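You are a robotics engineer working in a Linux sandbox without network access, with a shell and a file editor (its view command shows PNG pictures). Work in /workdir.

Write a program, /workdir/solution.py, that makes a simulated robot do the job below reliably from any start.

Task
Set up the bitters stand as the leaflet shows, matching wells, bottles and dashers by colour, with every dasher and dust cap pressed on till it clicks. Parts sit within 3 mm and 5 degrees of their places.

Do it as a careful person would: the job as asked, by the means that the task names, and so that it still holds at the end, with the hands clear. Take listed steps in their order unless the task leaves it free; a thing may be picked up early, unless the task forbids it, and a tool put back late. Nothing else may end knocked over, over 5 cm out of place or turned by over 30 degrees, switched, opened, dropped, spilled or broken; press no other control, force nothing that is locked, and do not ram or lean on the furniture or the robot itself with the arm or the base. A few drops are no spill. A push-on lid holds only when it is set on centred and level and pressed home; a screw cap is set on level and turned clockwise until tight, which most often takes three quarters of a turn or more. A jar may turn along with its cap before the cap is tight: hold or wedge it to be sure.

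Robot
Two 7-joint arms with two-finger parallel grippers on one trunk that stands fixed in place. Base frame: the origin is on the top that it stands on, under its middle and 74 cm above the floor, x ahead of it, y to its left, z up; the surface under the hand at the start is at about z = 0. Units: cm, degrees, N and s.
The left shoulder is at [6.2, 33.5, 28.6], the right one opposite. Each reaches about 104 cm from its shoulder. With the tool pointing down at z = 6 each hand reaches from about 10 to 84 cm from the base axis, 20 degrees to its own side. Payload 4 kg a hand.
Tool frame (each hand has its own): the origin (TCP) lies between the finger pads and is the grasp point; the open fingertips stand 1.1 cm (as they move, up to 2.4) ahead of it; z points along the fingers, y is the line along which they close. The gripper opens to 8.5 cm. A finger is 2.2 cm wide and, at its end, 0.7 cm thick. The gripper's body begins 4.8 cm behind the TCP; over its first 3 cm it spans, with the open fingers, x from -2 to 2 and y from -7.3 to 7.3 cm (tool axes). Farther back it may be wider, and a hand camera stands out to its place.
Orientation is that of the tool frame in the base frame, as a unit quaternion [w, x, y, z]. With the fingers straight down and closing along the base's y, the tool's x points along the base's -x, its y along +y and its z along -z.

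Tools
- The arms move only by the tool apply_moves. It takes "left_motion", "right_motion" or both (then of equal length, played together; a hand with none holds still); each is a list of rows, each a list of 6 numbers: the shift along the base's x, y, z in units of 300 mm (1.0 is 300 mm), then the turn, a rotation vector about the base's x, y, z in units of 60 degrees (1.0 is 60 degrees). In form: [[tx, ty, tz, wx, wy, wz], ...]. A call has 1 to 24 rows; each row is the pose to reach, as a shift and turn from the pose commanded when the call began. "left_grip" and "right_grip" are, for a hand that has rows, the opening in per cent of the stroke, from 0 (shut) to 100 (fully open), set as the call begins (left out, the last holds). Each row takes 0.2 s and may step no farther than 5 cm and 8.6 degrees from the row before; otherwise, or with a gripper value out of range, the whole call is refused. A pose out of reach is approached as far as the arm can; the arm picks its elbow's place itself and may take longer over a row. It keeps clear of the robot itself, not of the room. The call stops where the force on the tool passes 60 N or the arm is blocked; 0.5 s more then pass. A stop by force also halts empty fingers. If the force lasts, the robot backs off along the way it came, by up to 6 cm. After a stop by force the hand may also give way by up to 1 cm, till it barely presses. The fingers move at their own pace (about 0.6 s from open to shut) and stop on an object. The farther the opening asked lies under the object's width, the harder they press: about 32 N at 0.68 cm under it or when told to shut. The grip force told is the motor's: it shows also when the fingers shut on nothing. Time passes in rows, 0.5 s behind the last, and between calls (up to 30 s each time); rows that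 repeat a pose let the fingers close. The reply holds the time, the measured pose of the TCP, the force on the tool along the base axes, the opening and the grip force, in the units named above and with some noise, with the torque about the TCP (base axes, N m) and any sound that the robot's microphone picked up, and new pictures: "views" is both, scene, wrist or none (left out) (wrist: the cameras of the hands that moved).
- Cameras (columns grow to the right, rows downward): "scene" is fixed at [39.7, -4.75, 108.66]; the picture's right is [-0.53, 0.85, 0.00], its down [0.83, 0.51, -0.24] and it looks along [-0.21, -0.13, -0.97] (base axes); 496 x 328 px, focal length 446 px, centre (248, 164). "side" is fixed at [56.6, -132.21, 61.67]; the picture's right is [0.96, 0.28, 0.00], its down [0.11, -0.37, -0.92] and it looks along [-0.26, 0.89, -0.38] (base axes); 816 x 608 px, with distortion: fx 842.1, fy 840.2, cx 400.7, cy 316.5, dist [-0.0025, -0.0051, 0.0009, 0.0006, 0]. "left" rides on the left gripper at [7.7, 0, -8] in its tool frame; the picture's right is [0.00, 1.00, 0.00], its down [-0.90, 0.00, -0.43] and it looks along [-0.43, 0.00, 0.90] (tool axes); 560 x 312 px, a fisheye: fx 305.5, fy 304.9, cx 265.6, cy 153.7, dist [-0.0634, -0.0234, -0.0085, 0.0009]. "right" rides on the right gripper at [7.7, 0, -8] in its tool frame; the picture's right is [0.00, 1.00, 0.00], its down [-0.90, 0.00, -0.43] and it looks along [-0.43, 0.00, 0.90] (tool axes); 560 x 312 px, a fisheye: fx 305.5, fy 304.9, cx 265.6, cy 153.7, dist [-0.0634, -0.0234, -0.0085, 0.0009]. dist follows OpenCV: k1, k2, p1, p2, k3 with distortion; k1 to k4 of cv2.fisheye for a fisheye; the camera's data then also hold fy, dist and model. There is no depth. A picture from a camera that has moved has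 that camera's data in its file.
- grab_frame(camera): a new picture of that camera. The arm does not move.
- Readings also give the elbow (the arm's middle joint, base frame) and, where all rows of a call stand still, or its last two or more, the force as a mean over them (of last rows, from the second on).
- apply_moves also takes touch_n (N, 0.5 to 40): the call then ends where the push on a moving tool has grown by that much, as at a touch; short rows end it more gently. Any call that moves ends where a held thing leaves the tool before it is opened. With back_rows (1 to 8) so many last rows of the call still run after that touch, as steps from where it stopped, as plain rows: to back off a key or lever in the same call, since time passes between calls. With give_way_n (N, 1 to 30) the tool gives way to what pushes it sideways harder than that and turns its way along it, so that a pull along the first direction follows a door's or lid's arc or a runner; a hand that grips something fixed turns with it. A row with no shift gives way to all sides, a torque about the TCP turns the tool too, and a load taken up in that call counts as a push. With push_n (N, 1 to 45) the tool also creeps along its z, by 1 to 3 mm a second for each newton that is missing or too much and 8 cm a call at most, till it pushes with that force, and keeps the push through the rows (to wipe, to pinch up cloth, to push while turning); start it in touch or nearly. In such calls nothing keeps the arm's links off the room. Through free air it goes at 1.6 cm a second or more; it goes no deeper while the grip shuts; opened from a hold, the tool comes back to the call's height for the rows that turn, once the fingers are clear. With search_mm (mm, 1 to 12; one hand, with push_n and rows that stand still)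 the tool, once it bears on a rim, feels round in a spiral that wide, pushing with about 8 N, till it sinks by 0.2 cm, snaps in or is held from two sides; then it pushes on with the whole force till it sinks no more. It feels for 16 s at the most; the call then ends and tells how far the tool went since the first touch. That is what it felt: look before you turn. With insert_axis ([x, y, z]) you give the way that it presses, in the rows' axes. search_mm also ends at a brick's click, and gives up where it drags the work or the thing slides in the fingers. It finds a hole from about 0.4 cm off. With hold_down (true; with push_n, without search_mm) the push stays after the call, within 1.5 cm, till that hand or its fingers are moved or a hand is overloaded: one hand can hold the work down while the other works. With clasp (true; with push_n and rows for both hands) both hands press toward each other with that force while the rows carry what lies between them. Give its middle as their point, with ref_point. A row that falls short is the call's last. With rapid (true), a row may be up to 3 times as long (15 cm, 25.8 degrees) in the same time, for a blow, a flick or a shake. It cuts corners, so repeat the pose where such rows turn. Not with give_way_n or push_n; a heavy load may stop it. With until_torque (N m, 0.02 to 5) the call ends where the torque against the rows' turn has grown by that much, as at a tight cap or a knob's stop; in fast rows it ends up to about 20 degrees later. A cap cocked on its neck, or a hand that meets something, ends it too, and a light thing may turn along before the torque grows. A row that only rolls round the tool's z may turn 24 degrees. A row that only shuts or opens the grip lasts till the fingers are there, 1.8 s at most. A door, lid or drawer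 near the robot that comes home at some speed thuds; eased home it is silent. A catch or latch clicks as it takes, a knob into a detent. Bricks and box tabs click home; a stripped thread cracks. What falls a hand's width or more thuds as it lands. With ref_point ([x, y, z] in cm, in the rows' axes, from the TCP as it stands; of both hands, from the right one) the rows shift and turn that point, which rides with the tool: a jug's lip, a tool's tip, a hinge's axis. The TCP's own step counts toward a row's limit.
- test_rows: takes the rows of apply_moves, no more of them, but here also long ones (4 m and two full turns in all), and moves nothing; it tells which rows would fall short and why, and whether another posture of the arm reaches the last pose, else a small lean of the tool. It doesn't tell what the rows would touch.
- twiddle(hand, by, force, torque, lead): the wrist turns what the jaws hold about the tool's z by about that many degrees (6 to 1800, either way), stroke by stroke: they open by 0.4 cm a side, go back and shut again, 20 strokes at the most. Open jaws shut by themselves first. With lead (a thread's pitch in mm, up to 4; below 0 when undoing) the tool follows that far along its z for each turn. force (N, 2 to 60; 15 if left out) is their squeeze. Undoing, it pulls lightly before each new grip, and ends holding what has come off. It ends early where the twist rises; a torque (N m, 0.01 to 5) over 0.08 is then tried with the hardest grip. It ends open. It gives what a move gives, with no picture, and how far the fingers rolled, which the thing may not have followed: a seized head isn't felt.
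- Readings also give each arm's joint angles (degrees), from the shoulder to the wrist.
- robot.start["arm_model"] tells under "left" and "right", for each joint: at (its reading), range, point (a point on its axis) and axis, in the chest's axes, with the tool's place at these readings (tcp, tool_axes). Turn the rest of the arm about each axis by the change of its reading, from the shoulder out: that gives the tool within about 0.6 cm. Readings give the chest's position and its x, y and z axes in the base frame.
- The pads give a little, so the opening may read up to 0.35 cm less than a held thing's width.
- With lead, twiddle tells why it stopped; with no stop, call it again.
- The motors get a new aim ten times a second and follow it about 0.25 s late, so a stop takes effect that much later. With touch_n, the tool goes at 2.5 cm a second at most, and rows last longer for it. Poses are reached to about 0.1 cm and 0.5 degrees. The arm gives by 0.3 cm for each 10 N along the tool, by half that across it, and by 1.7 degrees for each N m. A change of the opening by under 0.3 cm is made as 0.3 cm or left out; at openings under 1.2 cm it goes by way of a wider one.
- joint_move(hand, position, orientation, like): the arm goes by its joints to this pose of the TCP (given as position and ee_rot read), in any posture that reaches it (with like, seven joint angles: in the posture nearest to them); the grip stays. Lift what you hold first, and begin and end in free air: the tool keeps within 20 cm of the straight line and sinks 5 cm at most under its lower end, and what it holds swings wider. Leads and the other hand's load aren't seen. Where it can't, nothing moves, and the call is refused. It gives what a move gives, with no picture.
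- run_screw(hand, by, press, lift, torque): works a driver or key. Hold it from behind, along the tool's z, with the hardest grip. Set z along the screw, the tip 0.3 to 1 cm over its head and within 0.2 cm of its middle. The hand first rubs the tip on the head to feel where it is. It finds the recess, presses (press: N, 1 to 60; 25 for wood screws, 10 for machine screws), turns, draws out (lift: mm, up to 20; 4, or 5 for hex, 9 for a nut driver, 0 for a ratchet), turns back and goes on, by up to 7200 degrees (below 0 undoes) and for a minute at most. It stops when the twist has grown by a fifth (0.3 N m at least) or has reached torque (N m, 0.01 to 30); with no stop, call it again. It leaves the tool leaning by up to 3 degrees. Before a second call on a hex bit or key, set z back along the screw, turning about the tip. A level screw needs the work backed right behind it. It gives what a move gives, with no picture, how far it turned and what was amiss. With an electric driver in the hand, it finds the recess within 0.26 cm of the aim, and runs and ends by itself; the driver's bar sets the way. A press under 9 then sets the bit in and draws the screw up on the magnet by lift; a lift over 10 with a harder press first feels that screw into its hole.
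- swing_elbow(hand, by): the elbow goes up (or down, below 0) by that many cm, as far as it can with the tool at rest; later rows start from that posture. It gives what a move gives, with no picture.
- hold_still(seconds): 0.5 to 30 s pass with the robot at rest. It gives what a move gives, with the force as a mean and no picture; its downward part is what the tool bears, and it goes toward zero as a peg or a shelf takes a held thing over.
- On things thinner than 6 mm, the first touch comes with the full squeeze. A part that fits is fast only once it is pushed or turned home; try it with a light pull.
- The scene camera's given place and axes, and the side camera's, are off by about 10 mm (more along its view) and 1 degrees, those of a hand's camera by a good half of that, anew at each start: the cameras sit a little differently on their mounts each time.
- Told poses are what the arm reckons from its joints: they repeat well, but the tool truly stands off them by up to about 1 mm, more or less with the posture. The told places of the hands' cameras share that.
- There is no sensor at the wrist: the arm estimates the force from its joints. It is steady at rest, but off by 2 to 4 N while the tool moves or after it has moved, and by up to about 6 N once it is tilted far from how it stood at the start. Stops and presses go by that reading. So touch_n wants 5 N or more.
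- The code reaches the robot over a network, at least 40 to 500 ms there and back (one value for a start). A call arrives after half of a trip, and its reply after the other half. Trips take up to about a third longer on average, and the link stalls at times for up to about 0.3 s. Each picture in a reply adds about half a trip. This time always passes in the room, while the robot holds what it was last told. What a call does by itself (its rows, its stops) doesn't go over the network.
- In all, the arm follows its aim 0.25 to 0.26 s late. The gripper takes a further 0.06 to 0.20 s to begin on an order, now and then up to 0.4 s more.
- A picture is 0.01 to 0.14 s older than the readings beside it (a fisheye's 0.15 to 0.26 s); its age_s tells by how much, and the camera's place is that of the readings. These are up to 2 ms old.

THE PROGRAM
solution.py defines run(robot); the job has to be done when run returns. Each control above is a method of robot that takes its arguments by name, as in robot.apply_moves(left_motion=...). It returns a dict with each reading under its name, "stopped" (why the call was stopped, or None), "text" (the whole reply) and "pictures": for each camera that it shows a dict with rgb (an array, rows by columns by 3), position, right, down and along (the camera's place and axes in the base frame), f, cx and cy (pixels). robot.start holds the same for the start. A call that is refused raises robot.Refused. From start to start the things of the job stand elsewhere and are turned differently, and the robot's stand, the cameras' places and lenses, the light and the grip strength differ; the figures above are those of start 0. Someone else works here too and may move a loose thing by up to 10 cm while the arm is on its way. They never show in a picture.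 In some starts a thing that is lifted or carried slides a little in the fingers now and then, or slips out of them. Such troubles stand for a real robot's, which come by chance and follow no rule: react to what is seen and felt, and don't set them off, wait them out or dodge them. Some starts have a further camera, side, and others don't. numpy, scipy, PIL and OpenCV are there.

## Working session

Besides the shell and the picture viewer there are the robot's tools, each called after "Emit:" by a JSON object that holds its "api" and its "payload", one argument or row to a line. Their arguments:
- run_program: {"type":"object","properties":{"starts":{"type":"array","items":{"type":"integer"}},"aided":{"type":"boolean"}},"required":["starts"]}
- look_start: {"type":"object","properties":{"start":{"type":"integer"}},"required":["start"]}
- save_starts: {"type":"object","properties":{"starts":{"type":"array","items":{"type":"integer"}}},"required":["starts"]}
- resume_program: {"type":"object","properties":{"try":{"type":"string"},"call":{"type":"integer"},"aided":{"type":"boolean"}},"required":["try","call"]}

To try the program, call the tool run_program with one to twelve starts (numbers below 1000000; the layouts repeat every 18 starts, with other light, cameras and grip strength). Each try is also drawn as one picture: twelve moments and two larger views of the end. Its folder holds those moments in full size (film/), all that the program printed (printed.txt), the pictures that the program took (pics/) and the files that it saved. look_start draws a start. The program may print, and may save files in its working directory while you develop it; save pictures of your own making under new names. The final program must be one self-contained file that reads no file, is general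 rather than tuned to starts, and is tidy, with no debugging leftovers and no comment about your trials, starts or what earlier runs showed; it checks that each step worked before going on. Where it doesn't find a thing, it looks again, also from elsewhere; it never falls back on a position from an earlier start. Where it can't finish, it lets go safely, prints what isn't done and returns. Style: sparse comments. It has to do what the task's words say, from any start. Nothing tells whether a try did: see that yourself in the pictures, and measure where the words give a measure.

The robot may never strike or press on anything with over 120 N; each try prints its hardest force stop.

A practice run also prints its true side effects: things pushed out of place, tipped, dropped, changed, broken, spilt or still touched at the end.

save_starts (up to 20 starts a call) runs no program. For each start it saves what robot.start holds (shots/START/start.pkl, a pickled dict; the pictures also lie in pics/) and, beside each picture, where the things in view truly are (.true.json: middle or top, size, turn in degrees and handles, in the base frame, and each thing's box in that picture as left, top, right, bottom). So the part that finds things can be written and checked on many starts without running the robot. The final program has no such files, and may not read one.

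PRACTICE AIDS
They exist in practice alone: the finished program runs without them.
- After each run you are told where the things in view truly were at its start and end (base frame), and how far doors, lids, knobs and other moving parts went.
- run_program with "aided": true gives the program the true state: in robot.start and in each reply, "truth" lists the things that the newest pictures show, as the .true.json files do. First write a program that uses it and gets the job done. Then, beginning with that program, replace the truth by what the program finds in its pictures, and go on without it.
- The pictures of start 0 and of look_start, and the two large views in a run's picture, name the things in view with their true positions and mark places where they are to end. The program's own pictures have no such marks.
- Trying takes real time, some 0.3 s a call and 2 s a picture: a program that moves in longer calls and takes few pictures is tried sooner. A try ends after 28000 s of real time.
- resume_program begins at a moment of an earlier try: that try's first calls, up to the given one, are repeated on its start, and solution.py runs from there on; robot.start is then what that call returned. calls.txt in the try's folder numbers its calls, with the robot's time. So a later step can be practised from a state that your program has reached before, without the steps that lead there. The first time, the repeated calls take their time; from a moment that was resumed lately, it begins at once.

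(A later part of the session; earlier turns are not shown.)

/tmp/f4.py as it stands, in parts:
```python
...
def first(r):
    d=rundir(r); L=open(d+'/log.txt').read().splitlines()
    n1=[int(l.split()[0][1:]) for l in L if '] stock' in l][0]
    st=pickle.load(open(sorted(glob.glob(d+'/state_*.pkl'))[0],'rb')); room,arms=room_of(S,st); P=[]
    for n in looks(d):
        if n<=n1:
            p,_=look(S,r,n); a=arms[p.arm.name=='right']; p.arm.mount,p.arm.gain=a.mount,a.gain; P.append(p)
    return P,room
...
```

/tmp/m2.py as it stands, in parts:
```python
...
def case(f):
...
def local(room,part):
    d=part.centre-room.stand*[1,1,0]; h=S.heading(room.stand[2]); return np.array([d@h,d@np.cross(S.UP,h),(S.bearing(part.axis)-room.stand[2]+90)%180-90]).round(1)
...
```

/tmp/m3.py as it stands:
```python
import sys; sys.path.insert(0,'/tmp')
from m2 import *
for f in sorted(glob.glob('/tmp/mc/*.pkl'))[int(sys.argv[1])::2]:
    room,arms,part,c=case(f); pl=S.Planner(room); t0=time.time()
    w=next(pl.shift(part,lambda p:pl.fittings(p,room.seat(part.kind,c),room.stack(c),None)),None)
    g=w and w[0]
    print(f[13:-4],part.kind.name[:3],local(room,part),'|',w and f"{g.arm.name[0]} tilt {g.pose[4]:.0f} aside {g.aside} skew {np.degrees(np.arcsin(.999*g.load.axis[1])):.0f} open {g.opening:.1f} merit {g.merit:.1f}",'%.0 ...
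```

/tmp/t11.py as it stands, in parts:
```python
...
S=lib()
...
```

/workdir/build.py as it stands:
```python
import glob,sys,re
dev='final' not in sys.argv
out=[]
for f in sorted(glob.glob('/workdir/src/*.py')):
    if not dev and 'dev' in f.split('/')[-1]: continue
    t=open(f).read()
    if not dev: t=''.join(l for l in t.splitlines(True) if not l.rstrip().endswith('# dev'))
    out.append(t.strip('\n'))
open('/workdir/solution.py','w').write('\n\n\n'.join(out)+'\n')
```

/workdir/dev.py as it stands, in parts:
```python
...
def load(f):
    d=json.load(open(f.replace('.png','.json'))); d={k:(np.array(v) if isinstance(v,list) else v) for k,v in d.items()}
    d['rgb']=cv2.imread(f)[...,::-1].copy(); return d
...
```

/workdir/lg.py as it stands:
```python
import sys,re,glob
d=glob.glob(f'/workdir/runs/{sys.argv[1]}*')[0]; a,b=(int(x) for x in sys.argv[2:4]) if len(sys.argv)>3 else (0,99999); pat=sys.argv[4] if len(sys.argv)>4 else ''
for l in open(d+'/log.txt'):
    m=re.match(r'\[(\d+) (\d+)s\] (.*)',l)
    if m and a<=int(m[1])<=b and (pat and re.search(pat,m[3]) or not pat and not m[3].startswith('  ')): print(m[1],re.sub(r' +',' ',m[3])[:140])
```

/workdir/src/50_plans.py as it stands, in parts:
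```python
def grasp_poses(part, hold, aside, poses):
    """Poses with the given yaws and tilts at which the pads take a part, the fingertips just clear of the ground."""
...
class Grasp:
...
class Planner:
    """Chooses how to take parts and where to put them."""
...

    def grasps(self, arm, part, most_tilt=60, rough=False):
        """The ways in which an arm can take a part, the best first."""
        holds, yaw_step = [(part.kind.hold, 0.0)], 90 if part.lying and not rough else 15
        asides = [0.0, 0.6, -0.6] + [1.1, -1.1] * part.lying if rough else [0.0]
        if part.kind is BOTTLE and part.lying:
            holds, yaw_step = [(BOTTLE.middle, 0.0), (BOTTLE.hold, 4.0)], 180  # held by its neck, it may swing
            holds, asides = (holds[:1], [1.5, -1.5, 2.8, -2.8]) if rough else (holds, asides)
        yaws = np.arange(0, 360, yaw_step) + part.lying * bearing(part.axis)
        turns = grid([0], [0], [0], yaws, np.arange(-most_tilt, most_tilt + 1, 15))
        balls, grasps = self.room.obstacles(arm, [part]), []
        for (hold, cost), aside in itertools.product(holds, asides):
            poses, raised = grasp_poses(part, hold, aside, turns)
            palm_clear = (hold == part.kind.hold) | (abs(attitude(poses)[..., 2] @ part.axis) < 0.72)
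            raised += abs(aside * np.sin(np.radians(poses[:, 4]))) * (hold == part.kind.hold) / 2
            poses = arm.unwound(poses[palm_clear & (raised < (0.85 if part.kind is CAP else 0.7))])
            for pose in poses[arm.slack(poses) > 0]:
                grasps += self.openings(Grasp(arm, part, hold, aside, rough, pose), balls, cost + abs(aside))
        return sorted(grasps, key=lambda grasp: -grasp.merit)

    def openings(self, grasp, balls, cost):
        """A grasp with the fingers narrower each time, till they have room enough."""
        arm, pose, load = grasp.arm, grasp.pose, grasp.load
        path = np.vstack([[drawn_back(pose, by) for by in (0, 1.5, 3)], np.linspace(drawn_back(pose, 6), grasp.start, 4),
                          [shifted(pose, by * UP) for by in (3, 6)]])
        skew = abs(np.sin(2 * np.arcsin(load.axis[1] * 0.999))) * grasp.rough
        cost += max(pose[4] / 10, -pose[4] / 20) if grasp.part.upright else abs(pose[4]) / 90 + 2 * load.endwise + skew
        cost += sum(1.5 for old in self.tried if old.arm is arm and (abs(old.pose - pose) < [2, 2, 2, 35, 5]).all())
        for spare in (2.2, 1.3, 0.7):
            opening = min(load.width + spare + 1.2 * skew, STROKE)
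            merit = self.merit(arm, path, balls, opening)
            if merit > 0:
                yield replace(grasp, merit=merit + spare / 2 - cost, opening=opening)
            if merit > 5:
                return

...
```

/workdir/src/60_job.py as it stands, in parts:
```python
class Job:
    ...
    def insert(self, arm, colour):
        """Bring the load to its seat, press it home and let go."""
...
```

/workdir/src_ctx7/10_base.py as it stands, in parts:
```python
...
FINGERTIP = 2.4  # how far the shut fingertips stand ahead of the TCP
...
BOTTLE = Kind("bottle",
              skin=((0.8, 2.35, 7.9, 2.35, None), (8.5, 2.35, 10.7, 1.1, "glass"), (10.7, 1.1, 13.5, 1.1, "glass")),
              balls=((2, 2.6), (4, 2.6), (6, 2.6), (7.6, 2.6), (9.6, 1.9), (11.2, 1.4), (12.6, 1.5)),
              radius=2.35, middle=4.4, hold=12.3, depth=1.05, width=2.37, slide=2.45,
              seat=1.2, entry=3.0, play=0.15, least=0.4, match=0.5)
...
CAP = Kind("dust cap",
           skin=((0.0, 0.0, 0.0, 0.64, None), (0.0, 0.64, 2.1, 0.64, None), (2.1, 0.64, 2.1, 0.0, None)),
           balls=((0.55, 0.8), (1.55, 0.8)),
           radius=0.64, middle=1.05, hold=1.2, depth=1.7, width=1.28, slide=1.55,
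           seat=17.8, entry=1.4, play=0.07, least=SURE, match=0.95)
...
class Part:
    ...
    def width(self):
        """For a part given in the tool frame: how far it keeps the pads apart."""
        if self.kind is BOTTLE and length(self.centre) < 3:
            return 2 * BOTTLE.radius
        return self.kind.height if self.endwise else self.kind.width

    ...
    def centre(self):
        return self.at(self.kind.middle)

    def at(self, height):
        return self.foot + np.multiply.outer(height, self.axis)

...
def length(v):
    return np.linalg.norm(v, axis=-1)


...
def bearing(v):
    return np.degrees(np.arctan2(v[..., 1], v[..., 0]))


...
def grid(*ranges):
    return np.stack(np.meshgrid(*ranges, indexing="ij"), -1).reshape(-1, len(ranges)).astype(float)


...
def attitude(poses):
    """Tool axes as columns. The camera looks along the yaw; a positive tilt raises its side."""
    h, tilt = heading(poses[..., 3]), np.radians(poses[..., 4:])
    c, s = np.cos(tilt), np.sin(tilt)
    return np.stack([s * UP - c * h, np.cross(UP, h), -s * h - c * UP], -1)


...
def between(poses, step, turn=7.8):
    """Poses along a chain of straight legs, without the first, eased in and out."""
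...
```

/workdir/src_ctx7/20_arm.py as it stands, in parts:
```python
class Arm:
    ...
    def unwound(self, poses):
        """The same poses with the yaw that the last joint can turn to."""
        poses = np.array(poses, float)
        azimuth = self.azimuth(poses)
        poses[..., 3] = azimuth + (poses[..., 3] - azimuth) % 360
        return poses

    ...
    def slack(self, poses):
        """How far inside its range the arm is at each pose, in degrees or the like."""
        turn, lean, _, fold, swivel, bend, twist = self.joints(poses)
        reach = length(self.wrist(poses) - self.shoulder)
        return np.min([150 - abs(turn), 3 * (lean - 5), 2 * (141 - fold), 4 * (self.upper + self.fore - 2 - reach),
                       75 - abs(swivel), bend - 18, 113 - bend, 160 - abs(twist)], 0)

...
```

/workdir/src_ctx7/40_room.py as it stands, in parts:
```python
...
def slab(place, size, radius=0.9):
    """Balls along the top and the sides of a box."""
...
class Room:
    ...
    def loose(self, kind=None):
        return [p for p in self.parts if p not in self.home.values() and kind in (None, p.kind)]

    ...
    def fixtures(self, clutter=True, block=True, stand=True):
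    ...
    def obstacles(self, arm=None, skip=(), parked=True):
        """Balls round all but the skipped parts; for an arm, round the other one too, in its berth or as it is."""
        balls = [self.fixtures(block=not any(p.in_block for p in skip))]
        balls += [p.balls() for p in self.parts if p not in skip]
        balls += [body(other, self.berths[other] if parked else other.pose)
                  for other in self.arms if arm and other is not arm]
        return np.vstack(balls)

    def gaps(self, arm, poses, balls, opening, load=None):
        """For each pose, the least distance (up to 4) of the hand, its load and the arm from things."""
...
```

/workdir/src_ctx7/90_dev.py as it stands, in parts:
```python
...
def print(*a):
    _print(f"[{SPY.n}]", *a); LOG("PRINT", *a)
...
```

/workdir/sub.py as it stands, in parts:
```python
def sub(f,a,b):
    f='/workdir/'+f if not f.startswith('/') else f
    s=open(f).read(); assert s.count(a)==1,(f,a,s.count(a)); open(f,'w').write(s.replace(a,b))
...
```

```bash
cd /workdir && cat > /tmp/p4.py <<'E'
import sys; sys.path.insert(0,'/workdir')
from sub import *
f='src/50_plans.py'
between(f,'    def grasps(self','    def openings','''    def grasps(self, arm, part, most_tilt=60, rough=False):
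        """The ways in which an arm can take a part, the best first."""
        holds = [(part.kind.hold, aside, abs(aside)) for aside in ((0, 0.6, -0.6, 1.0, -1.0) if rough else (0,))]
        yaws = np.arange(0, 360, 90 if part.lying and not rough else 15)
        if part.kind is BOTTLE and part.lying:
            holds = [(BOTTLE.middle + off, 0, abs(off)) for off in ((1.5, -1.5, 2.8, -2.6) if rough else (0,))]
            holds, yaws = holds + [(BOTTLE.hold, 0, 4.0)], np.array([0, 180])  # held by its neck, it may swing
        turns = grid([0], [0], [0], yaws + part.lying * bearing(part.axis), np.arange(-most_tilt, most_tilt + 1, 15))
        balls, grasps, axes = self.room.obstacles(arm, [part]), [], attitude(turns)
        for hold, aside, cost in holds:
            poses, raised = grasp_poses(part, hold, aside, turns)
            across, _, ahead = ((part.at(hold) - poses[:, None, :3]) @ axes)[:, 0].T
            on_pads = (raised < (0.85 if part.kind is CAP else 0.7)) & (abs(across) < 1.1) & (ahead < FINGERTIP - 0.05)
            palm_clear = (hold == part.kind.hold) | (abs(axes[..., 2] @ part.axis) < 0.72)
            poses = arm.unwound(poses[on_pads & palm_clear])
            for pose in poses[arm.slack(poses) > 0]:
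                grasps += self.openings(Grasp(arm, part, hold, aside, rough, pose), balls, cost)
        return sorted(grasps, key=lambda grasp: -grasp.merit)

''')
sub('src/10_base.py','length(self.centre) < 3','length(self.centre) < 5')
E
python3 /tmp/p4.py && (timeout 560 ./py /tmp/m3.py 0 > /tmp/o1 & timeout 560 ./py /tmp/m3.py 1 > /tmp/o2; wait); cat /tmp/o1 /tmp/o2 | sort -k2,2
```

```text
18_3 bot [-23.8  -5.9  46.3] | None 1s
18_7 bot [ -9.4  -8.  -14.6] | None 1s
19_5 bot [ -0.2 -22.3 -64.1] | r tilt -15 aside 0 skew -0 open 5.4 merit 1.5 2s
19_8 bot [-2.8 -6.9  3.2] | None 1s
21_8 bot [4.  8.8 0.5] | l tilt 15 aside 0 skew -0 open 6.0 merit 1.3 5s
25_3 bot [-17.3 -11.3  42.6] | None 1s
30_1 bot [-16.6 -22.    4.1] | l tilt -15 aside 0 skew -0 open 6.9 merit 3.6 1s
31_7 bot [ 3.2 -8.1 16.1] | r tilt 15 aside 0 skew -0 open 5.4 merit 2.5 2s
18_9 das [ 16.8   2.6 -48.8] | r tilt -15 aside -1.0 skew -30 open 5.9 merit 4.3 13s
20_11 das [-3.1  5.6 54.1] | l tilt -15 aside -0.6 skew 30 open 5.9 merit 4.2 9s
23_14 das [ 18.9 -22.3  34.1] | l tilt 30 aside 0 skew -60 open 8.5 merit 3.7 5s
24_9 das [16.3 -4.3 18.5] | l tilt -30 aside -0.6 skew 15 open 5.4 merit 4.2 21s
25_12 das [  0.9  -8.1 -89. ] | r tilt -45 aside 0 skew -45 open 8.5 merit 2.3 7s
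25_15 das [  5.3   7.9 -38.6] | None 8s
28_10 das [-19.5  -1.   84.5] | l tilt -30 aside 0 skew 15 open 5.4 merit 5.3 6s
28_12 das [ 20.5 -12.8 -73.1] | r tilt 0 aside 0 skew 60 open 8.5 merit 4.1 6s
29_15 das [17.3  2.8 81.4] | r tilt -15 aside -1.0 skew 30 open 4.4 merit 3.4 8s
30_14 das [1.4 7.4 8.1] | None 10s
31_15 das [  5.4   7.8 -12.4] | None 10s
32_16 das [  8.9   6.7 -27.6] | r tilt -15 aside -1.0 skew 30 open 5.9 merit 4.1 7s
33_13 das [ 2.3 -6.9 50. ] | l tilt 0 aside -1.0 skew 30 open 5.9 merit 3.8 16s
35_10 das [12.5 -5.2 25.7] | r tilt -30 aside 0 skew 60 open 8.5 merit 2.8 8s
18_19 dus [ -9.6  -6.  -59.5] | l tilt -15 aside 0 skew 30 open 4.5 merit 5.2 12s
18_20 dus [ 16.5   3.6 -48.5] | l tilt -15 aside 0 skew 60 open 5.3 merit 3.1 10s
22_19 dus [  0.2   0.9 -18.7] | None 5s
22_23 dus [-15.8  -0.1 -87.2] | None 5s
24_19 dus [ 17.8 -11.2   1. ] | l tilt 0 aside -1.0 skew -87 open 4.4 merit 3.3 4s
24_22 dus [12.4  5.4 47.1] | None 5s
27_22 dus [  6.   -5.2 -31.3] | None 5s
27_23 dus [  3.5  -5.2 -20.1] | None 5s
28_18 dus [ 2.3 -4.8  6.4] | l tilt -15 aside -0.6 skew 75 open 4.9 merit 0.8 6s
28_19 dus [  8.4  -0.7 -17.6] | None 5s
28_24 dus [  7.5   6.1 -87.9] | l tilt 30 aside 0 skew 30 open 4.5 merit 3.1 7s
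29_17 dus [-6.5  5.2 67.5] | None 5s
29_19 dus [ 16.7  -4.2 -33.1] | l tilt -15 aside 0 skew -15 open 4.1 merit 4.6 3s
29_20 dus [ 5.5  7.8 62.4] | l tilt 0 aside -0.6 skew -15 open 2.6 merit 2.3 6s
30_17 dus [ -6.2   0.6 -24.8] | None 5s
30_18 dus [  6.8   0.4 -80.9] | None 5s
30_19 dus [ 7.   6.2 61. ] | None 5s
30_20 dus [  9.7  -5.  -28.2] | l tilt -15 aside -0.6 skew -60 open 5.3 merit 2.2 5s
31_18 dus [ -2.8  -5.4 -55.3] | r tilt -30 aside 0 skew 30 open 4.5 merit 2.9 8s
32_17 dus [-10.2  -4.7  14.5] | None 5s
32_19 dus [ -9.5  -5.6 -86.4] | None 6s
32_21 dus [-2.  -4.7 -0.4] | None 6s
33_19 dus [ -8.4  -0.5 -36.8] | None 5s
33_22 dus [  6.1  -1.4 -22.2] | None 6s
34_22 dus [  4.1   8.  -74.9] | None 6s
35_20 dus [ 6.6 10.  50.6] | None 5s
35_24 dus [16.3  8.9 81.9] | l tilt -15 aside 0 skew 15 open 4.1 merit 3.3 4s
```

```bash
cd /workdir && sed -i 's/(ahead < FINGERTIP - 0.05)/(ahead < FINGERTIP + 0.25)/' src/50_plans.py && cat > /tmp/m4.py <<'E'
import sys; sys.path.insert(0,'/tmp')
from m2 import *
for n in sys.argv[1:]:
    room,arms,part,c=case(f'/tmp/mc/drop_{n}.pkl'); pl=S.Planner(room)
    G=sorted((g for a in arms for g in pl.grasps(a,part,rough=True)),key=lambda g:-g.merit)
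    print(n,local(room,part),part.centre[:2],room.stand,len(G),[(g.arm.name[0],int(g.pose[4]),g.aside,round(np.degrees(np.arcsin(.999*g.load.axis[1]))),round(float(g.merit),1)) for g in G[:3]])
    if G: continue
    best=[]
    groups=dict(stand=S.slab(room.stand,S.STAND),home=np.vstack([p.balls() for p in room.home.values()]),rest=np.vstack([room.fixtures(stand=False)]+[p.balls() for p in room.loose() if p is not part]))
    for a in arms:
      for aside in(0,.6,-.6,1,-1):
        turns=S.grid([0],[0],[0],np.arange(0,360,15)+S.bearing(part.axis),np.arange(-45,46,15)); poses,raised=S.grasp_poses(part,part.kind.hold,aside,turns); poses=a.unwound(poses)
        g={k:room.gaps(a,poses,np.vstack([b,[[0,0,199,1]]]),3.2) for k,b in groups.items()}; sl=a.slack(poses); m=np.minimum(g['stand'],g['home'])
        for i in np.argsort(-m)[:2]: best.append((round(m[i],2),a.name[0],aside,poses[i,3:].round(),{k:round(float(v[i]),1) for k,v in g.items()},round(sl[i])))
    for b in sorted(best,key=lambda b:-b[0])[:3]: print('    ',*b)
E
(./py /tmp/m4.py 22_23 24_22 27_22 27_23 29_17 30_19 25_15 > /tmp/o1 & ./py /tmp/m4.py 32_17 32_19 32_21 34_22 35_20 30_14 31_15 > /tmp/o2; wait); cat /tmp/o1 /tmp/o2
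```

```text
22_23 [-15.8  -0.1 -87.2] [ 43.06 -15.04] [42.1  0.7 93. ] 21 [('r', -15, -1.0, 87, 2.4), ('r', -30, -0.6, 87, 2.1), ('r', -15, -1.0, 87, 1.9)]
24_22 [12.4  5.4 47.1] [42.27 -2.51] [ 36.7   9.8 -89. ] 0 []
     1.13 l -1 [183. -30.] {'stand': 1.1, 'home': 1.5, 'rest': -3.8} 29
     1.13 r -1 [183. -30.] {'stand': 1.1, 'home': 1.5, 'rest': -3.8} 32
     1.12 l 1 [ 3. 45.] {'stand': 1.1, 'home': 1.3, 'rest': -5.0} 6
27_22 [  6.   -5.2 -31.3] [47.87 17.01] [42.2 11.5 85. ] 0 []
     0.97 l -1 [174. -30.] {'stand': 1.0, 'home': 1.5, 'rest': -3.9} 30
     0.97 r -1 [174. -30.] {'stand': 1.0, 'home': 1.5, 'rest': -4.1} -19
     0.93 l -1 [174. -15.] {'stand': 0.9, 'home': 1.3, 'rest': -1.3} 41
27_23 [  3.5  -5.2 -20.1] [47.72 14.57] [42.2 11.5 85. ] 0 []
     0.87 l -1 [170. -30.] {'stand': 0.9, 'home': 1.5, 'rest': -4.0} 29
     0.87 r -1 [170. -30.] {'stand': 0.9, 'home': 1.5, 'rest': -4.1} -9
     0.83 l -1 [170. -15.] {'stand': 0.8, 'home': 1.4, 'rest': -1.3} 42
29_17 [-6.5  5.2 67.5] [39.68 -4.11] [ 33.6  -9.8 -98. ] 0 []
     0.96 l 1 [-0. 30.] {'stand': 1.0, 'home': 1.2, 'rest': -3.6} 9
     0.96 l -1 [180. -30.] {'stand': 1.0, 'home': 1.5, 'rest': -3.6} 32
     0.96 r 1 [360.  30.] {'stand': 1.0, 'home': 1.2, 'rest': -3.6} 2
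30_19 [ 7.   6.2 61. ] [ 42.94 -21.85] [ 36.  -15.5 -84. ] 0 []
     1.68 l -0.6 [187. -15.] {'stand': 1.7, 'home': 1.7, 'rest': -1.3} 2
     1.68 l -1 [187. -15.] {'stand': 1.7, 'home': 1.7, 'rest': -1.3} 1
     1.68 r -0.6 [187. -15.] {'stand': 1.7, 'home': 1.7, 'rest': -1.3} 31
25_15 [  5.3   7.9 -38.6] [39.11 -9.21] [ 31.6  -3.4 -94. ] 0 []
     1.87 l -0.6 [197. -15.] {'stand': 1.9, 'home': 1.9, 'rest': -1.3} 40
     1.87 l -1 [197. -15.] {'stand': 1.9, 'home': 1.9, 'rest': -1.3} 40
     1.87 r -0.6 [197. -15.] {'stand': 1.9, 'home': 1.9, 'rest': -1.3} 35
32_17 [-10.2  -4.7  14.5] [36.48  1.54] [32.  11.8 89. ] 0 []
     0.53 l -1 [179. -30.] {'stand': 0.5, 'home': 1.5, 'rest': -4.1} 40
     0.53 r -1 [179. -30.] {'stand': 0.5, 'home': 1.5, 'rest': -4.1} 40
     0.49 l 1 [-1. 45.] {'stand': 0.5, 'home': 1.3, 'rest': -4.2} 2
32_19 [ -9.5  -5.6 -86.4] [37.45  2.16] [32.  11.8 89. ] 0 []
     1.45 l -1 [183. -30.] {'stand': 1.4, 'home': 1.5, 'rest': -3.9} 41
     1.45 r -1 [183. -30.] {'stand': 1.4, 'home': 1.5, 'rest': -3.9} 36
     1.43 l -1 [183. -15.] {'stand': 1.4, 'home': 1.7, 'rest': -1.3} 35
32_21 [-2.  -4.7 -0.4] [36.71  9.76] [32.  11.8 89. ] 0 []
     0.61 l -1 [179. -30.] {'stand': 0.6, 'home': 1.5, 'rest': -4.1} 45
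     0.61 r -1 [179. -30.] {'stand': 0.6, 'home': 1.5, 'rest': -4.1} 28
     0.58 l 1 [-1. 45.] {'stand': 0.6, 'home': 1.3, 'rest': -3.1} -4
34_22 [  4.1   8.  -74.9] [45.92  0.99] [ 37.1   2.7 -74. ] 0 []
     1.68 l 0 [211. -15.] {'stand': 1.7, 'home': 1.7, 'rest': -1.3} 35
     1.68 l 0 [181. -15.] {'stand': 1.7, 'home': 1.7, 'rest': -1.3} 44
     1.68 l 0.6 [196. -15.] {'stand': 1.7, 'home': 1.7, 'rest': -1.3} 39
35_20 [ 6.6 10.  50.6] [53.33 15.46] [47.4  5.   4. ] 4 [('l', 15, 0.6, -15, 2.1), ('r', 15, 0.6, -15, 2.0), ('l', 15, 1.0, -15, 2.0)]
30_14 [1.4 7.4 8.1] [ 43.5  -16.08] [ 36.  -15.5 -84. ] 0 []
     1.68 l 0 [179. -15.] {'stand': 1.7, 'home': 1.7, 'rest': -1.3} 13
     1.68 l 0 [194. -15.] {'stand': 1.7, 'home': 1.7, 'rest': -1.3} 20
     1.68 l -0.6 [179. -15.] {'stand': 1.7, 'home': 1.7, 'rest': -1.3} 11
31_15 [  5.4   7.8 -12.4] [48.56 -1.83] [ 41.    3.8 -92. ] 0 []
     1.68 l 0 [181. -15.] {'stand': 1.7, 'home': 1.7, 'rest': -1.3} 39
     1.68 l 0 [166. -15.] {'stand': 1.7, 'home': 1.7, 'rest': -1.3} 35
     1.68 l 0.6 [181. -15.] {'stand': 1.7, 'home': 1.7, 'rest': -1.3} 41
```

```bash
cd /workdir && grep -H "slipped\|left the tool" runs/0{1,2,3}*/log.txt 2>/dev/null | grep -v "^runs/03[1-6]" | cut -c1-170 | head -30
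```

```text
runs/022_start50/log.txt:[237 411s] apply_moves stopped in row 1 (right hand): the held thing left the tool; the commanded pose is now the measured one
runs/022_start50/log.txt:[237 411s] PRINT Setback: the right arm did not get there: stopped in row 1 (right hand): the held thing left the tool; the commanded pose is now
runs/022_start50/log.txt:<run_path>.Trouble: the right arm did not get there: stopped in row 1 (right hand): the held thing left the tool; the commanded pose is now the m
runs/028_start53/log.txt:[204 310s] apply_moves stopped in row 6 (left hand): the held thing left the tool; the commanded pose is now the measured one
runs/028_start53/log.txt:[204 310s] PRINT Setback: the green bottle slipped out of the fingers.
runs/030_start65/log.txt:[203 342s] apply_moves stopped in row 13 (left hand): the held thing left the tool; the commanded pose is now the measured one
runs/030_start65/log.txt:[203 342s] PRINT Setback: the yellow bottle slipped out of the fingers.
runs/037_start74/log.txt:[124 202s] apply_moves stopped in row 10 (left hand): the held thing left the tool; the commanded pose is now the measured one
runs/037_start74/log.txt:[124 202s] PRINT Setback: the red bottle slipped out of the fingers.
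runs/037_start75/log.txt:[252 409s] apply_moves heard: thud stopped in row 8 (left hand): the held thing left the tool; the commanded pose is now the measured one
runs/037_start75/log.txt:[252 409s] PRINT Setback: the purple dasher slipped out of the fingers.
```

```bash
cd /workdir && ./py lg.py 022_start50 225 240; ./py lg.py 028_start53 195 205; ./py lg.py 030_start65 195 204;  ./py lg.py 037_start74 113 125; ./py lg.py 037_start75 240 253; for r in 028_start53:204 030_start65:203 037_start74:124 037_start75:252; do sed -n "$((${r#*:}-1)),$((${r#*:}+1))p" runs/${r%:*}/calls.txt | cut -c1-150; done; grep -A8 "\] stock" runs/037_start75/log.txt | grep "purple dasher \[" ; grep -A4 "\] stock" runs/037_start74/log.txt | grep "red bottle \["; grep -A4 "\] stock" runs/030_start65/log.txt | grep "yellow bottle \[";  grep -A4 "\] stock" runs/028_start53/log.txt | grep "green bottle \["
```

```text
229 pick green dasher right [ 9.9 5.7 3.6 225. -15. ] 4.82 10.1
230 track green dasher [0.01 0.06 0. ] 0.8 0.87
233 track green dasher [ 0.01 -0.03 0.01] 1.0 0.74
234 grip 2.68 28.7 [ 0.52 -0.02 3.59]
237 apply_moves stopped in row 1 (right hand): the held thing left the tool; the commanded pose is now the measured one
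237 PRINT Setback: the right arm did not get there: stopped in row 1 (right hand): the held thing left the tool; the commanded pose is now the m
198 pick green bottle left [ 11.3 5.2 13.6 225. 0. ] 4.6 10.4
199 track green bottle [ 0.12 -0.07 0.02] 0.55 0.7
202 track green bottle [-0.02 -0.01 -0.01] 0.68 0.64
203 grip 2.24 29.9 [-0.1 0.05 13.62]
204 apply_moves stopped in row 6 (left hand): the held thing left the tool; the commanded pose is now the measured one
204 PRINT Setback: the green bottle slipped out of the fingers.
199 load [ 1.19 -0.03 2.11] 0.0 0.72 2.26
201 load [ 0.03 -0. -0.05] 0.0 0.69 2.26
201 fit_stand [ 33.6 -9.88 262.6 ] 48 0.96
203 apply_moves stopped in row 13 (left hand): the held thing left the tool; the commanded pose is now the measured one
203 PRINT Setback: the yellow bottle slipped out of the fingers.
115 pick red bottle left [ 28.2 5.6 13.4 270. 0. ] 4.6 11.1
116 track red bottle [0.07 0.02 0.04] 0.7 0.67
119 track red bottle [ 0.01 0.01 -0.01] 0.77 0.64
120 grip 2.32 31.9 [ 0.04 0.01 13.37]
124 apply_moves stopped in row 10 (left hand): the held thing left the tool; the commanded pose is now the measured one
124 PRINT Setback: the red bottle slipped out of the fingers.
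240 track green dasher [-0.07 0.02 -0.02] 0.66 0.62
244 pick purple dasher left [ 16.1 -18.4 3.6 0. 0. ] 4.8 11.0
245 track purple dasher [ 0.05 0.06 -0. ] 0.67 0.75
248 track purple dasher [ 0. 0.03 -0.06] 0.52 0.7
249 grip 2.64 30.8 [ 0.06 -0. 3.74]
252 apply_moves heard: thud stopped in row 8 (left hand): the held thing left the tool; the commanded pose is now the measured one
252 PRINT Setback: the purple dasher slipped out of the fingers.
203 308.9 s apply_moves
204 310.4 s apply_moves
205 312.1 s hold_still
202 338.5 s apply_moves
203 341.6 s apply_moves
204 343.4 s hold_still
123 199.2 s apply_moves
124 201.5 s apply_moves
125 203.1 s hold_still
251 407.0 s test_rows
252 409.0 s apply_moves
253 410.6 s hold_still
    purple dasher [ 16.1 -18.4  -0. ] [0. 0. 1.] 
    purple dasher [ 14.8 -15.9   1.4] [-0.4  0.9  0. ] 
    red bottle [28.2  5.6  0. ] [0. 0. 1.] 
    red bottle [ 28.9 -29.3   2.4] [ 0.8 -0.5  0. ] 
    yellow bottle [17.1 31.1  0. ] [0. 0. 1.] 
    green bottle [11.3  5.2  0. ] [0. 0. 1.] 
    green bottle [11.1  5.1  0. ] [0. 0. 1.] 
    green bottle [11.1  5.1  0.1] [0. 0. 1.] 
```

```bash
cd /workdir && cat > scen/rough.py <<'E'
_shift, _grasps, _seen, _rng = Planner.shift, Planner.grasps, set(), np.random.default_rng(int(time.time()))
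def grasps(pl, arm, part, most_tilt=60, rough=False):
    G = _grasps(pl, arm, part, most_tilt, rough)
    if rough:
        G = [g for g in G if g.merit > 2 and abs(g.pose[4]) <= 30]
        G = [G[i] for i in _rng.permutation(len(G))[:4]]
    return G
def shift(pl, part, wanted, rough=False):
    if part.lying and id(part) not in _seen and len(_seen) < 5:
        _seen.add(id(part))
        for w in _shift(pl, part, wanted, True):
            g = w[0]; print("ROUGH", part, "tilt", g.pose[4], "aside", g.aside, "skew", round(np.degrees(np.arcsin(.999 * g.load.axis[1]))), "open", round(g.opening, 1))
            yield w
    yield from _shift(pl, part, wanted, rough)
Planner.shift, Planner.grasps = shift, grasps
E
cp scen/rough.py src/95_dev_scenario.py; python3 build.py; for d in runs/030_start* runs/037_start* runs/029_start*; do s=${d##*start}; echo -n "$((s%18)):$(grep -m1 -A12 '\] stock' $d/log.txt | grep -c -v '\[-\?0\. \+-\?0\. \+1\.\]\|stock') "; done
```

```text
0:0 1:0 2:0 3:0 4:0 5:0 6:0 7:1 8:0 9:0 10:1 11:0 1:0 2:0 3:1 5:0 8:1 15:0 16:0 17:3 0:0 1:0 3:1 4:0 5:0 8:1 12:2 17:2 
```

Emit:
{"api": "run_program", "payload": {
  "starts": [89,93,97,98,100,102]
}}

```text
start 89: the program ran to its end; ended at 1380 s after 798 calls; force stops 0; side effects: none; picture: runs/039_start89/film.png
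truly, at the start (base frame, cm): bitters stand middle [47.4, 5.0, 2.1], turned 4.0 degrees; red bitters bottle middle [27.6, -24.6, 6.8], turned -80.0 degrees; green bitters bottle middle [11.4, 5.1, 6.8], turned 90.0 degrees; yellow bitters bottle middle [6.2, -15.6, 6.8], turned -166.0 degrees; purple bitters bottle middle [25.4, 9.7, 6.8], turned 126.0 degrees; red dasher middle [74.9, -4.7, 3.0], turned -14.0 degrees; dust cap middle [54.2, -2.6, 1.1], turned -120.0 degrees; green dasher middle [50.5, -2.6, 1.3], turned 2.0 degrees; dust cap middle [76.3, 0.5, 1.1], turned 148.0 degrees; yellow dasher middle [68.5, -9.3, 3.6], turned -173.0 degrees; dust cap middle [70.6, -2.9, 1.1], turned -76.0 degrees; purple dasher middle [56.0, -2.9, 1.3], turned -1.0 degrees; dust cap middle [71.8, 9.1, 1.1], turned -129.0 degrees; leaflet middle [46.5, 28.0, 13.3], turned 0.0 degrees; drying block middle [59.9, -10.3, 1.0], turned 7.0 degrees
truly, at the end (base frame, cm): bitters stand middle [47.4, 5.0, 2.1], turned 4.0 degrees; red bitters bottle middle [36.4, 4.2, 8.0], turned -95.0 degrees; green bitters bottle middle [43.7, 4.8, 8.0], turned 89.0 degrees; yellow bitters bottle middle [51.1, 5.3, 8.0], turned -165.0 degrees; purple bitters bottle middle [58.5, 5.9, 8.0], turned 128.0 degrees; red dasher middle [36.4, 4.2, 16.3], turned -59.0 degrees; dust cap middle [36.4, 4.2, 18.9], turned -120.0 degrees; green dasher middle [43.7, 4.8, 16.3], turned 51.0 degrees; dust cap middle [58.5, 5.9, 18.9], turned 148.0 degrees; yellow dasher middle [51.1, 5.3, 16.3], turned -172.0 degrees; dust cap middle [43.7, 4.8, 18.9], turned -76.0 degrees; purple dasher middle [58.5, 5.9, 16.3], turned -92.0 degrees; dust cap middle [51.1, 5.3, 18.9], turned -129.0 degrees
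[380] ROUGH green dasher tilt 0.0 aside -0.6 skew 15 open 4.5
[397] Setback: the green dasher is not between the fingers.
[428] ROUGH green dasher tilt 0.0 aside -0.6 skew 30 open 5.9
[452] ROUGH purple dasher tilt 0.0 aside -1.0 skew -15 open 5.4
[485] ROUGH green dasher tilt 0.0 aside 0 skew -15 open 5.4
[510] ROUGH purple dasher tilt 15.0 aside 0.6 skew 0 open 4.8
[798] end: home 12, sim 1380s real 1775s cpu 210s

start 93: the program ran to its end; ended at 1341 s after 777 calls; force stops 0; side effects: none; picture: runs/039_start93/film.png
truly, at the start (base frame, cm): bitters stand middle [32.0, -3.2, 2.1], turned -88.0 degrees; red bitters bottle middle [12.8, 13.1, 6.8], turned 125.0 degrees; green bitters bottle middle [26.7, 33.0, 6.8], turned 97.0 degrees; yellow bitters bottle middle [8.5, 24.3, 6.8], turned -171.0 degrees; purple bitters bottle middle [39.3, 19.9, 6.8], turned -46.0 degrees; red dasher middle [29.1, -22.8, 3.0], turned -155.0 degrees; dust cap middle [41.7, -18.9, 1.1], turned 123.0 degrees; green dasher middle [21.3, -9.8, 3.0], turned 75.0 degrees; dust cap middle [39.3, -36.8, 1.1], turned -154.0 degrees; yellow dasher middle [30.4, -34.9, 1.3], turned -91.0 degrees; dust cap middle [51.2, -22.6, 1.1], turned -123.0 degrees; purple dasher middle [16.1, -18.4, 3.0], turned 147.0 degrees; dust cap middle [37.4, -27.3, 1.1], turned -175.0 degrees; leaflet middle [58.5, 3.0, 13.3], turned -95.0 degrees; nozzle middle [36.3, -58.6, 2.5], turned 172.0 degrees; blue button middle [27.6, -54.0, 0.9], turned -90.0 degrees
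truly, at the end (base frame, cm): bitters stand middle [32.0, -3.2, 2.1], turned -88.0 degrees; red bitters bottle middle [31.6, 7.8, 8.0], turned 123.0 degrees; green bitters bottle middle [32.0, 0.5, 8.0], turned 98.0 degrees; yellow bitters bottle middle [32.2, -6.9, 8.0], turned 158.0 degrees; purple bitters bottle middle [32.6, -14.2, 8.0], turned -61.0 degrees; red dasher middle [31.6, 7.8, 16.3], turned -141.0 degrees; dust cap middle [31.6, 7.8, 18.9], turned 123.0 degrees; green dasher middle [32.0, 0.5, 16.3], turned 74.0 degrees; dust cap middle [32.2, -6.9, 18.9], turned -154.0 degrees; yellow dasher middle [32.2, -6.9, 16.3], turned 94.0 degrees; dust cap middle [32.6, -14.2, 18.9], turned -63.0 degrees; purple dasher middle [32.6, -14.2, 16.3], turned 146.0 degrees; dust cap middle [32.0, 0.5, 18.9], turned -175.0 degrees
[209] Setback: the yellow bottle does not show in its seat.
[341] ROUGH yellow dasher tilt 15.0 aside 0 skew -30 open 5.9
[365] ROUGH yellow dasher tilt -30.0 aside -0.6 skew 30 open 4.4
[376] Setback: the yellow dasher is not between the fingers.
[412] ROUGH yellow dasher tilt 0.0 aside 0.6 skew 75 open 8.5
[438] ROUGH yellow dasher tilt 15.0 aside 0.6 skew -75 open 8.5
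[467] ROUGH yellow dasher tilt -15.0 aside 0.6 skew -30 open 5.0
[504] Setback: the fingers did not close on the yellow dasher.
[550] Setback: the yellow dasher slipped out of the fingers.
[777] end: home 12, sim 1341s real 1697s cpu 154s

start 97: the program ran to its end; ended at 1067 s after 631 calls; force stops 0; side effects: none; picture: runs/039_start97/film.png
truly, at the start (base frame, cm): bitters stand middle [31.6, -3.4, 2.1], turned -94.0 degrees; red bitters bottle middle [8.6, 9.1, 6.8], turned -8.0 degrees; green bitters bottle middle [31.4, 35.1, 6.8], turned -18.0 degrees; yellow bitters bottle middle [20.6, 30.7, 6.8], turned 70.0 degrees; purple bitters bottle middle [27.2, 19.2, 6.8], turned 111.0 degrees; red dasher middle [22.3, -19.9, 3.6], turned 90.0 degrees; dust cap middle [38.9, -14.1, 1.1], turned -127.0 degrees; green dasher middle [15.9, -8.5, 3.0], turned 96.0 degrees; dust cap middle [28.6, -24.4, 1.1], turned -123.0 degrees; yellow dasher middle [13.8, -28.1, 1.3], turned -97.0 degrees; dust cap middle [51.4, -16.2, 1.1], turned 70.0 degrees; purple dasher middle [13.3, -15.4, 3.0], turned -148.0 degrees; dust cap middle [43.6, -19.3, 1.1], turned 83.0 degrees; leaflet middle [49.7, 15.1, 13.3], turned -91.0 degrees; nozzle middle [36.3, -48.6, 2.5], turned 172.0 degrees; nozzle rest middle [36.3, -49.5, 0.7], turned -90.0 degrees
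truly, at the end (base frame, cm): bitters stand middle [31.6, -3.4, 2.1], turned -94.0 degrees; red bitters bottle middle [32.5, 7.7, 8.0], turned 18.0 degrees; green bitters bottle middle [32.0, 0.3, 8.0], turned -18.0 degrees; yellow bitters bottle middle [31.4, -7.1, 8.0], turned 70.0 degrees; purple bitters bottle middle [30.8, -14.4, 8.0], turned 115.0 degrees; red dasher middle [32.5, 7.7, 16.3], turned 89.0 degrees; dust cap middle [31.4, -7.1, 18.9], turned -127.0 degrees; green dasher middle [32.0, 0.3, 16.3], turned 110.0 degrees; dust cap middle [30.8, -14.4, 18.9], turned -109.0 degrees; yellow dasher middle [31.4, -7.1, 16.3], turned 89.0 degrees; dust cap middle [32.5, 7.7, 18.9], turned 70.0 degrees; purple dasher middle [30.8, -14.4, 16.3], turned -149.0 degrees; dust cap middle [32.0, 0.3, 18.9], turned 83.0 degrees
[295] ROUGH yellow dasher tilt 30.0 aside 0.6 skew 15 open 5.4
[323] ROUGH yellow dasher tilt 15.0 aside -0.6 skew 15 open 5.4
[345] ROUGH yellow dasher tilt 15.0 aside -0.6 skew 15 open 5.4
[371] ROUGH yellow dasher tilt 15.0 aside 0 skew -30 open 4.4
[397] ROUGH yellow dasher tilt -30.0 aside -0.6 skew 15 open 5.4
[440] Setback: the yellow dasher slipped out of the fingers.
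[631] end: home 12, sim 1067s real 1391s cpu 115s

start 98: the program ran to its end; ended at 984 s after 618 calls; force stops 0; side effects: none; picture: runs/039_start98/film.png
truly, at the start (base frame, cm): bitters stand middle [36.4, -9.4, 2.1], turned -102.0 degrees; red bitters bottle middle [18.0, 12.1, 6.8], turned 101.0 degrees; green bitters bottle middle [33.4, 29.5, 6.8], turned -2.0 degrees; yellow bitters bottle middle [18.2, 35.0, 6.8], turned -16.0 degrees; purple bitters bottle middle [34.4, 17.0, 6.8], turned 136.0 degrees; red dasher middle [18.4, -26.3, 3.0], turned -15.0 degrees; dust cap middle [36.5, -27.6, 1.1], turned -44.0 degrees; green dasher middle [25.0, -3.9, 3.0], turned 141.0 degrees; dust cap middle [37.8, -38.3, 1.1], turned -34.0 degrees; yellow dasher middle [28.2, -46.4, 1.3], turned -163.0 degrees; dust cap middle [42.0, -29.0, 1.1], turned 108.0 degrees; purple dasher middle [22.4, -15.0, 3.0], turned 16.0 degrees; dust cap middle [45.2, -32.9, 1.1], turned -133.0 degrees; leaflet middle [61.3, -8.0, 13.3], turned -92.0 degrees; nozzle middle [36.3, -58.6, 2.5], turned 172.0 degrees; nozzle rest middle [36.3, -59.5, 0.7], turned -90.0 degrees
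truly, at the end (base frame, cm): bitters stand middle [36.4, -9.5, 2.1], turned -102.0 degrees; red bitters bottle middle [38.8, 1.3, 8.0], turned 94.0 degrees; green bitters bottle middle [37.3, -5.8, 8.0], turned -8.0 degrees; yellow bitters bottle middle [35.7, -13.0, 8.0], turned 30.0 degrees; purple bitters bottle middle [34.1, -20.3, 8.0], turned 121.0 degrees; red dasher middle [38.8, 1.3, 16.3], turned -4.0 degrees; dust cap middle [34.1, -20.3, 18.9], turned -13.0 degrees; green dasher middle [37.3, -5.8, 16.3], turned 142.0 degrees; dust cap middle [35.7, -13.0, 18.9], turned -33.0 degrees; yellow dasher middle [35.7, -13.0, 16.3], turned 146.0 degrees; dust cap middle [37.3, -5.8, 18.9], turned 108.0 degrees; purple dasher middle [34.1, -20.3, 16.3], turned 16.0 degrees; dust cap middle [38.8, 1.3, 18.9], turned -133.0 degrees
[294] ROUGH yellow dasher tilt 30.0 aside -0.6 skew -15 open 5.4
[309] Setback: the yellow dasher slipped out of the fingers.
[348] ROUGH yellow dasher tilt -30.0 aside 1.0 skew 0 open 4.8
[371] ROUGH yellow dasher tilt -30.0 aside -0.6 skew 15 open 5.4
[394] ROUGH yellow dasher tilt 0.0 aside -0.6 skew 0 open 4.8
[422] ROUGH yellow dasher tilt -15.0 aside 0.6 skew 0 open 4.8
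[618] end: home 12, sim 984s real 1296s cpu 104s

start 100: the program ran to its end; ended at 2022 s after 1020 calls; force stops 0; side effects: none; picture: runs/039_start100/film.png
truly, at the start (base frame, cm): bitters stand middle [41.2, 7.2, 2.1], turned -8.0 degrees; red bitters bottle middle [26.0, -12.1, 6.8], turned 8.0 degrees; green bitters bottle middle [12.8, -8.4, 6.8], turned -126.0 degrees; yellow bitters bottle middle [8.0, -16.7, 6.8], turned 73.0 degrees; purple bitters bottle middle [15.3, -0.1, 6.8], turned 12.0 degrees; red dasher middle [50.2, -5.4, 3.6], turned 178.0 degrees; dust cap middle [57.5, -10.7, 1.1], turned -100.0 degrees; green dasher middle [55.1, -15.1, 3.0], turned 94.0 degrees; dust cap middle [63.7, -0.7, 1.1], turned 155.0 degrees; yellow dasher middle [64.2, -8.8, 3.0], turned 72.0 degrees; dust cap middle [67.7, 10.6, 1.1], turned -14.0 degrees; purple dasher middle [43.2, -14.7, 1.4], turned 2.0 degrees; dust cap middle [71.3, 19.1, 1.1], turned 106.0 degrees; leaflet middle [42.3, 28.0, 13.3], turned 11.0 degrees; drying block middle [47.3, -5.3, 1.0], turned -2.0 degrees
truly, at the end (base frame, cm): bitters stand middle [41.2, 7.2, 2.1], turned -8.0 degrees; red bitters bottle middle [30.3, 8.7, 8.0], turned 8.0 degrees; green bitters bottle middle [37.6, 7.7, 8.0], turned -141.0 degrees; yellow bitters bottle middle [45.0, 6.6, 8.0], turned 73.0 degrees; purple bitters bottle middle [52.2, 5.5, 8.0], turned 11.0 degrees; red dasher middle [30.3, 8.7, 16.3], turned 178.0 degrees; dust cap middle [57.5, -10.7, 1.1], turned -100.0 degrees; green dasher middle [37.6, 7.7, 16.3], turned 94.0 degrees; dust cap middle [63.7, -0.7, 1.1], turned 155.0 degrees; yellow dasher middle [45.4, 7.5, 17.7], turned 58.0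 degrees; dust cap middle [67.7, 10.6, 1.1], turned -14.0 degrees; purple dasher middle [52.2, 5.5, 16.3], turned -62.0 degrees; dust cap middle [71.3, 19.1, 1.1], turned 106.0 degrees
[317] The yellow dasher was pressed firmly, but no click was heard.
[317] ROUGH purple dasher tilt -30.0 aside 0.6 skew 0 open 4.8
[334] Setback: the purple dasher is not between the fingers.
[434] ROUGH purple dasher tilt 15.0 aside 0 skew 0 open 3.3
[463] ROUGH purple dasher tilt 0.0 aside 0 skew 30 open 5.9
[497] ROUGH purple dasher tilt 0.0 aside -0.6 skew 0 open 4.8
[520] ROUGH purple dasher tilt -15.0 aside 0.6 skew 0 open 4.8
[604] Setback: a dasher is missing.
[684] Setback: a dasher is missing.
[804] Setback: a dasher is missing.
[910] Setback: a dasher is missing.
[1014] Setback: a dasher is missing.
[1020] Not done: the dasher for the yellow well.
[1020] Not done: the dust cap for the red well.
[1020] Not done: the dust cap for the green well.
[1020] Not done: the dust cap for the yellow well.
[1020] Not done: the dust cap for the purple well.
[1020] end: home 7, sim 2022s real 2066s cpu 193s

start 102: the program ran to its end; ended at 1086 s after 638 calls; force stops 0; side effects: none; picture: runs/039_start102/film.png
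truly, at the start (base frame, cm): bitters stand middle [36.0, -15.6, 2.1], turned -84.0 degrees; red bitters bottle middle [11.8, 5.8, 6.8], turned -86.0 degrees; green bitters bottle middle [39.8, 22.5, 6.8], turned -61.0 degrees; yellow bitters bottle middle [12.2, 18.0, 6.8], turned 106.0 degrees; purple bitters bottle middle [26.1, 5.0, 6.8], turned 4.0 degrees; red dasher middle [26.3, -32.8, 1.4], turned -92.0 degrees; dust cap middle [32.9, -41.8, 1.1], turned 75.0 degrees; green dasher middle [28.1, -21.2, 1.4], turned -60.0 degrees; dust cap middle [38.8, -39.8, 1.1], turned 58.0 degrees; yellow dasher middle [28.7, -37.6, 3.0], turned 50.0 degrees; dust cap middle [46.2, -44.7, 1.1], turned -178.0 degrees; purple dasher middle [18.6, -29.4, 3.6], turned 85.0 degrees; dust cap middle [27.3, -49.2, 1.1], turned -24.0 degrees; leaflet middle [56.3, -20.4, 13.3], turned -90.0 degrees; nozzle middle [36.3, -68.6, 2.5], turned 172.0 degrees; blue button middle [27.6, -64.0, 0.9], turned -90.0 degrees
truly, at the end (base frame, cm): bitters stand middle [36.0, -15.6, 2.1], turned -84.0 degrees; red bitters bottle middle [34.8, -4.4, 8.0], turned -71.0 degrees; green bitters bottle middle [35.6, -11.9, 8.0], turned -61.0 degrees; yellow bitters bottle middle [36.5, -19.2, 8.0], turned 107.0 degrees; purple bitters bottle middle [37.3, -26.6, 8.0], turned 4.0 degrees; red dasher middle [34.8, -4.4, 16.3], turned -131.0 degrees; dust cap middle [37.3, -26.6, 18.9], turned 75.0 degrees; green dasher middle [35.6, -11.9, 16.3], turned 33.0 degrees; dust cap middle [36.5, -19.2, 18.9], turned 72.0 degrees; yellow dasher middle [36.5, -19.2, 16.3], turned 50.0 degrees; dust cap middle [34.8, -4.4, 18.9], turned -162.0 degrees; purple dasher middle [37.3, -26.6, 16.3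], turned 85.0 degrees; dust cap middle [35.6, -11.9, 18.9], turned -9.0 degrees
[274] ROUGH red dasher tilt 0.0 aside 0 skew -30 open 5.9
[298] ROUGH green dasher tilt 15.0 aside -1.0 skew 15 open 5.4
[323] ROUGH red dasher tilt -15.0 aside -1.0 skew 0 open 4.8
[352] ROUGH green dasher tilt 15.0 aside -0.6 skew 0 open 4.8
[385] ROUGH red dasher tilt -30.0 aside 0 skew 0 open 4.8
[638] end: home 12, sim 1086s real 1296s cpu 117s
```

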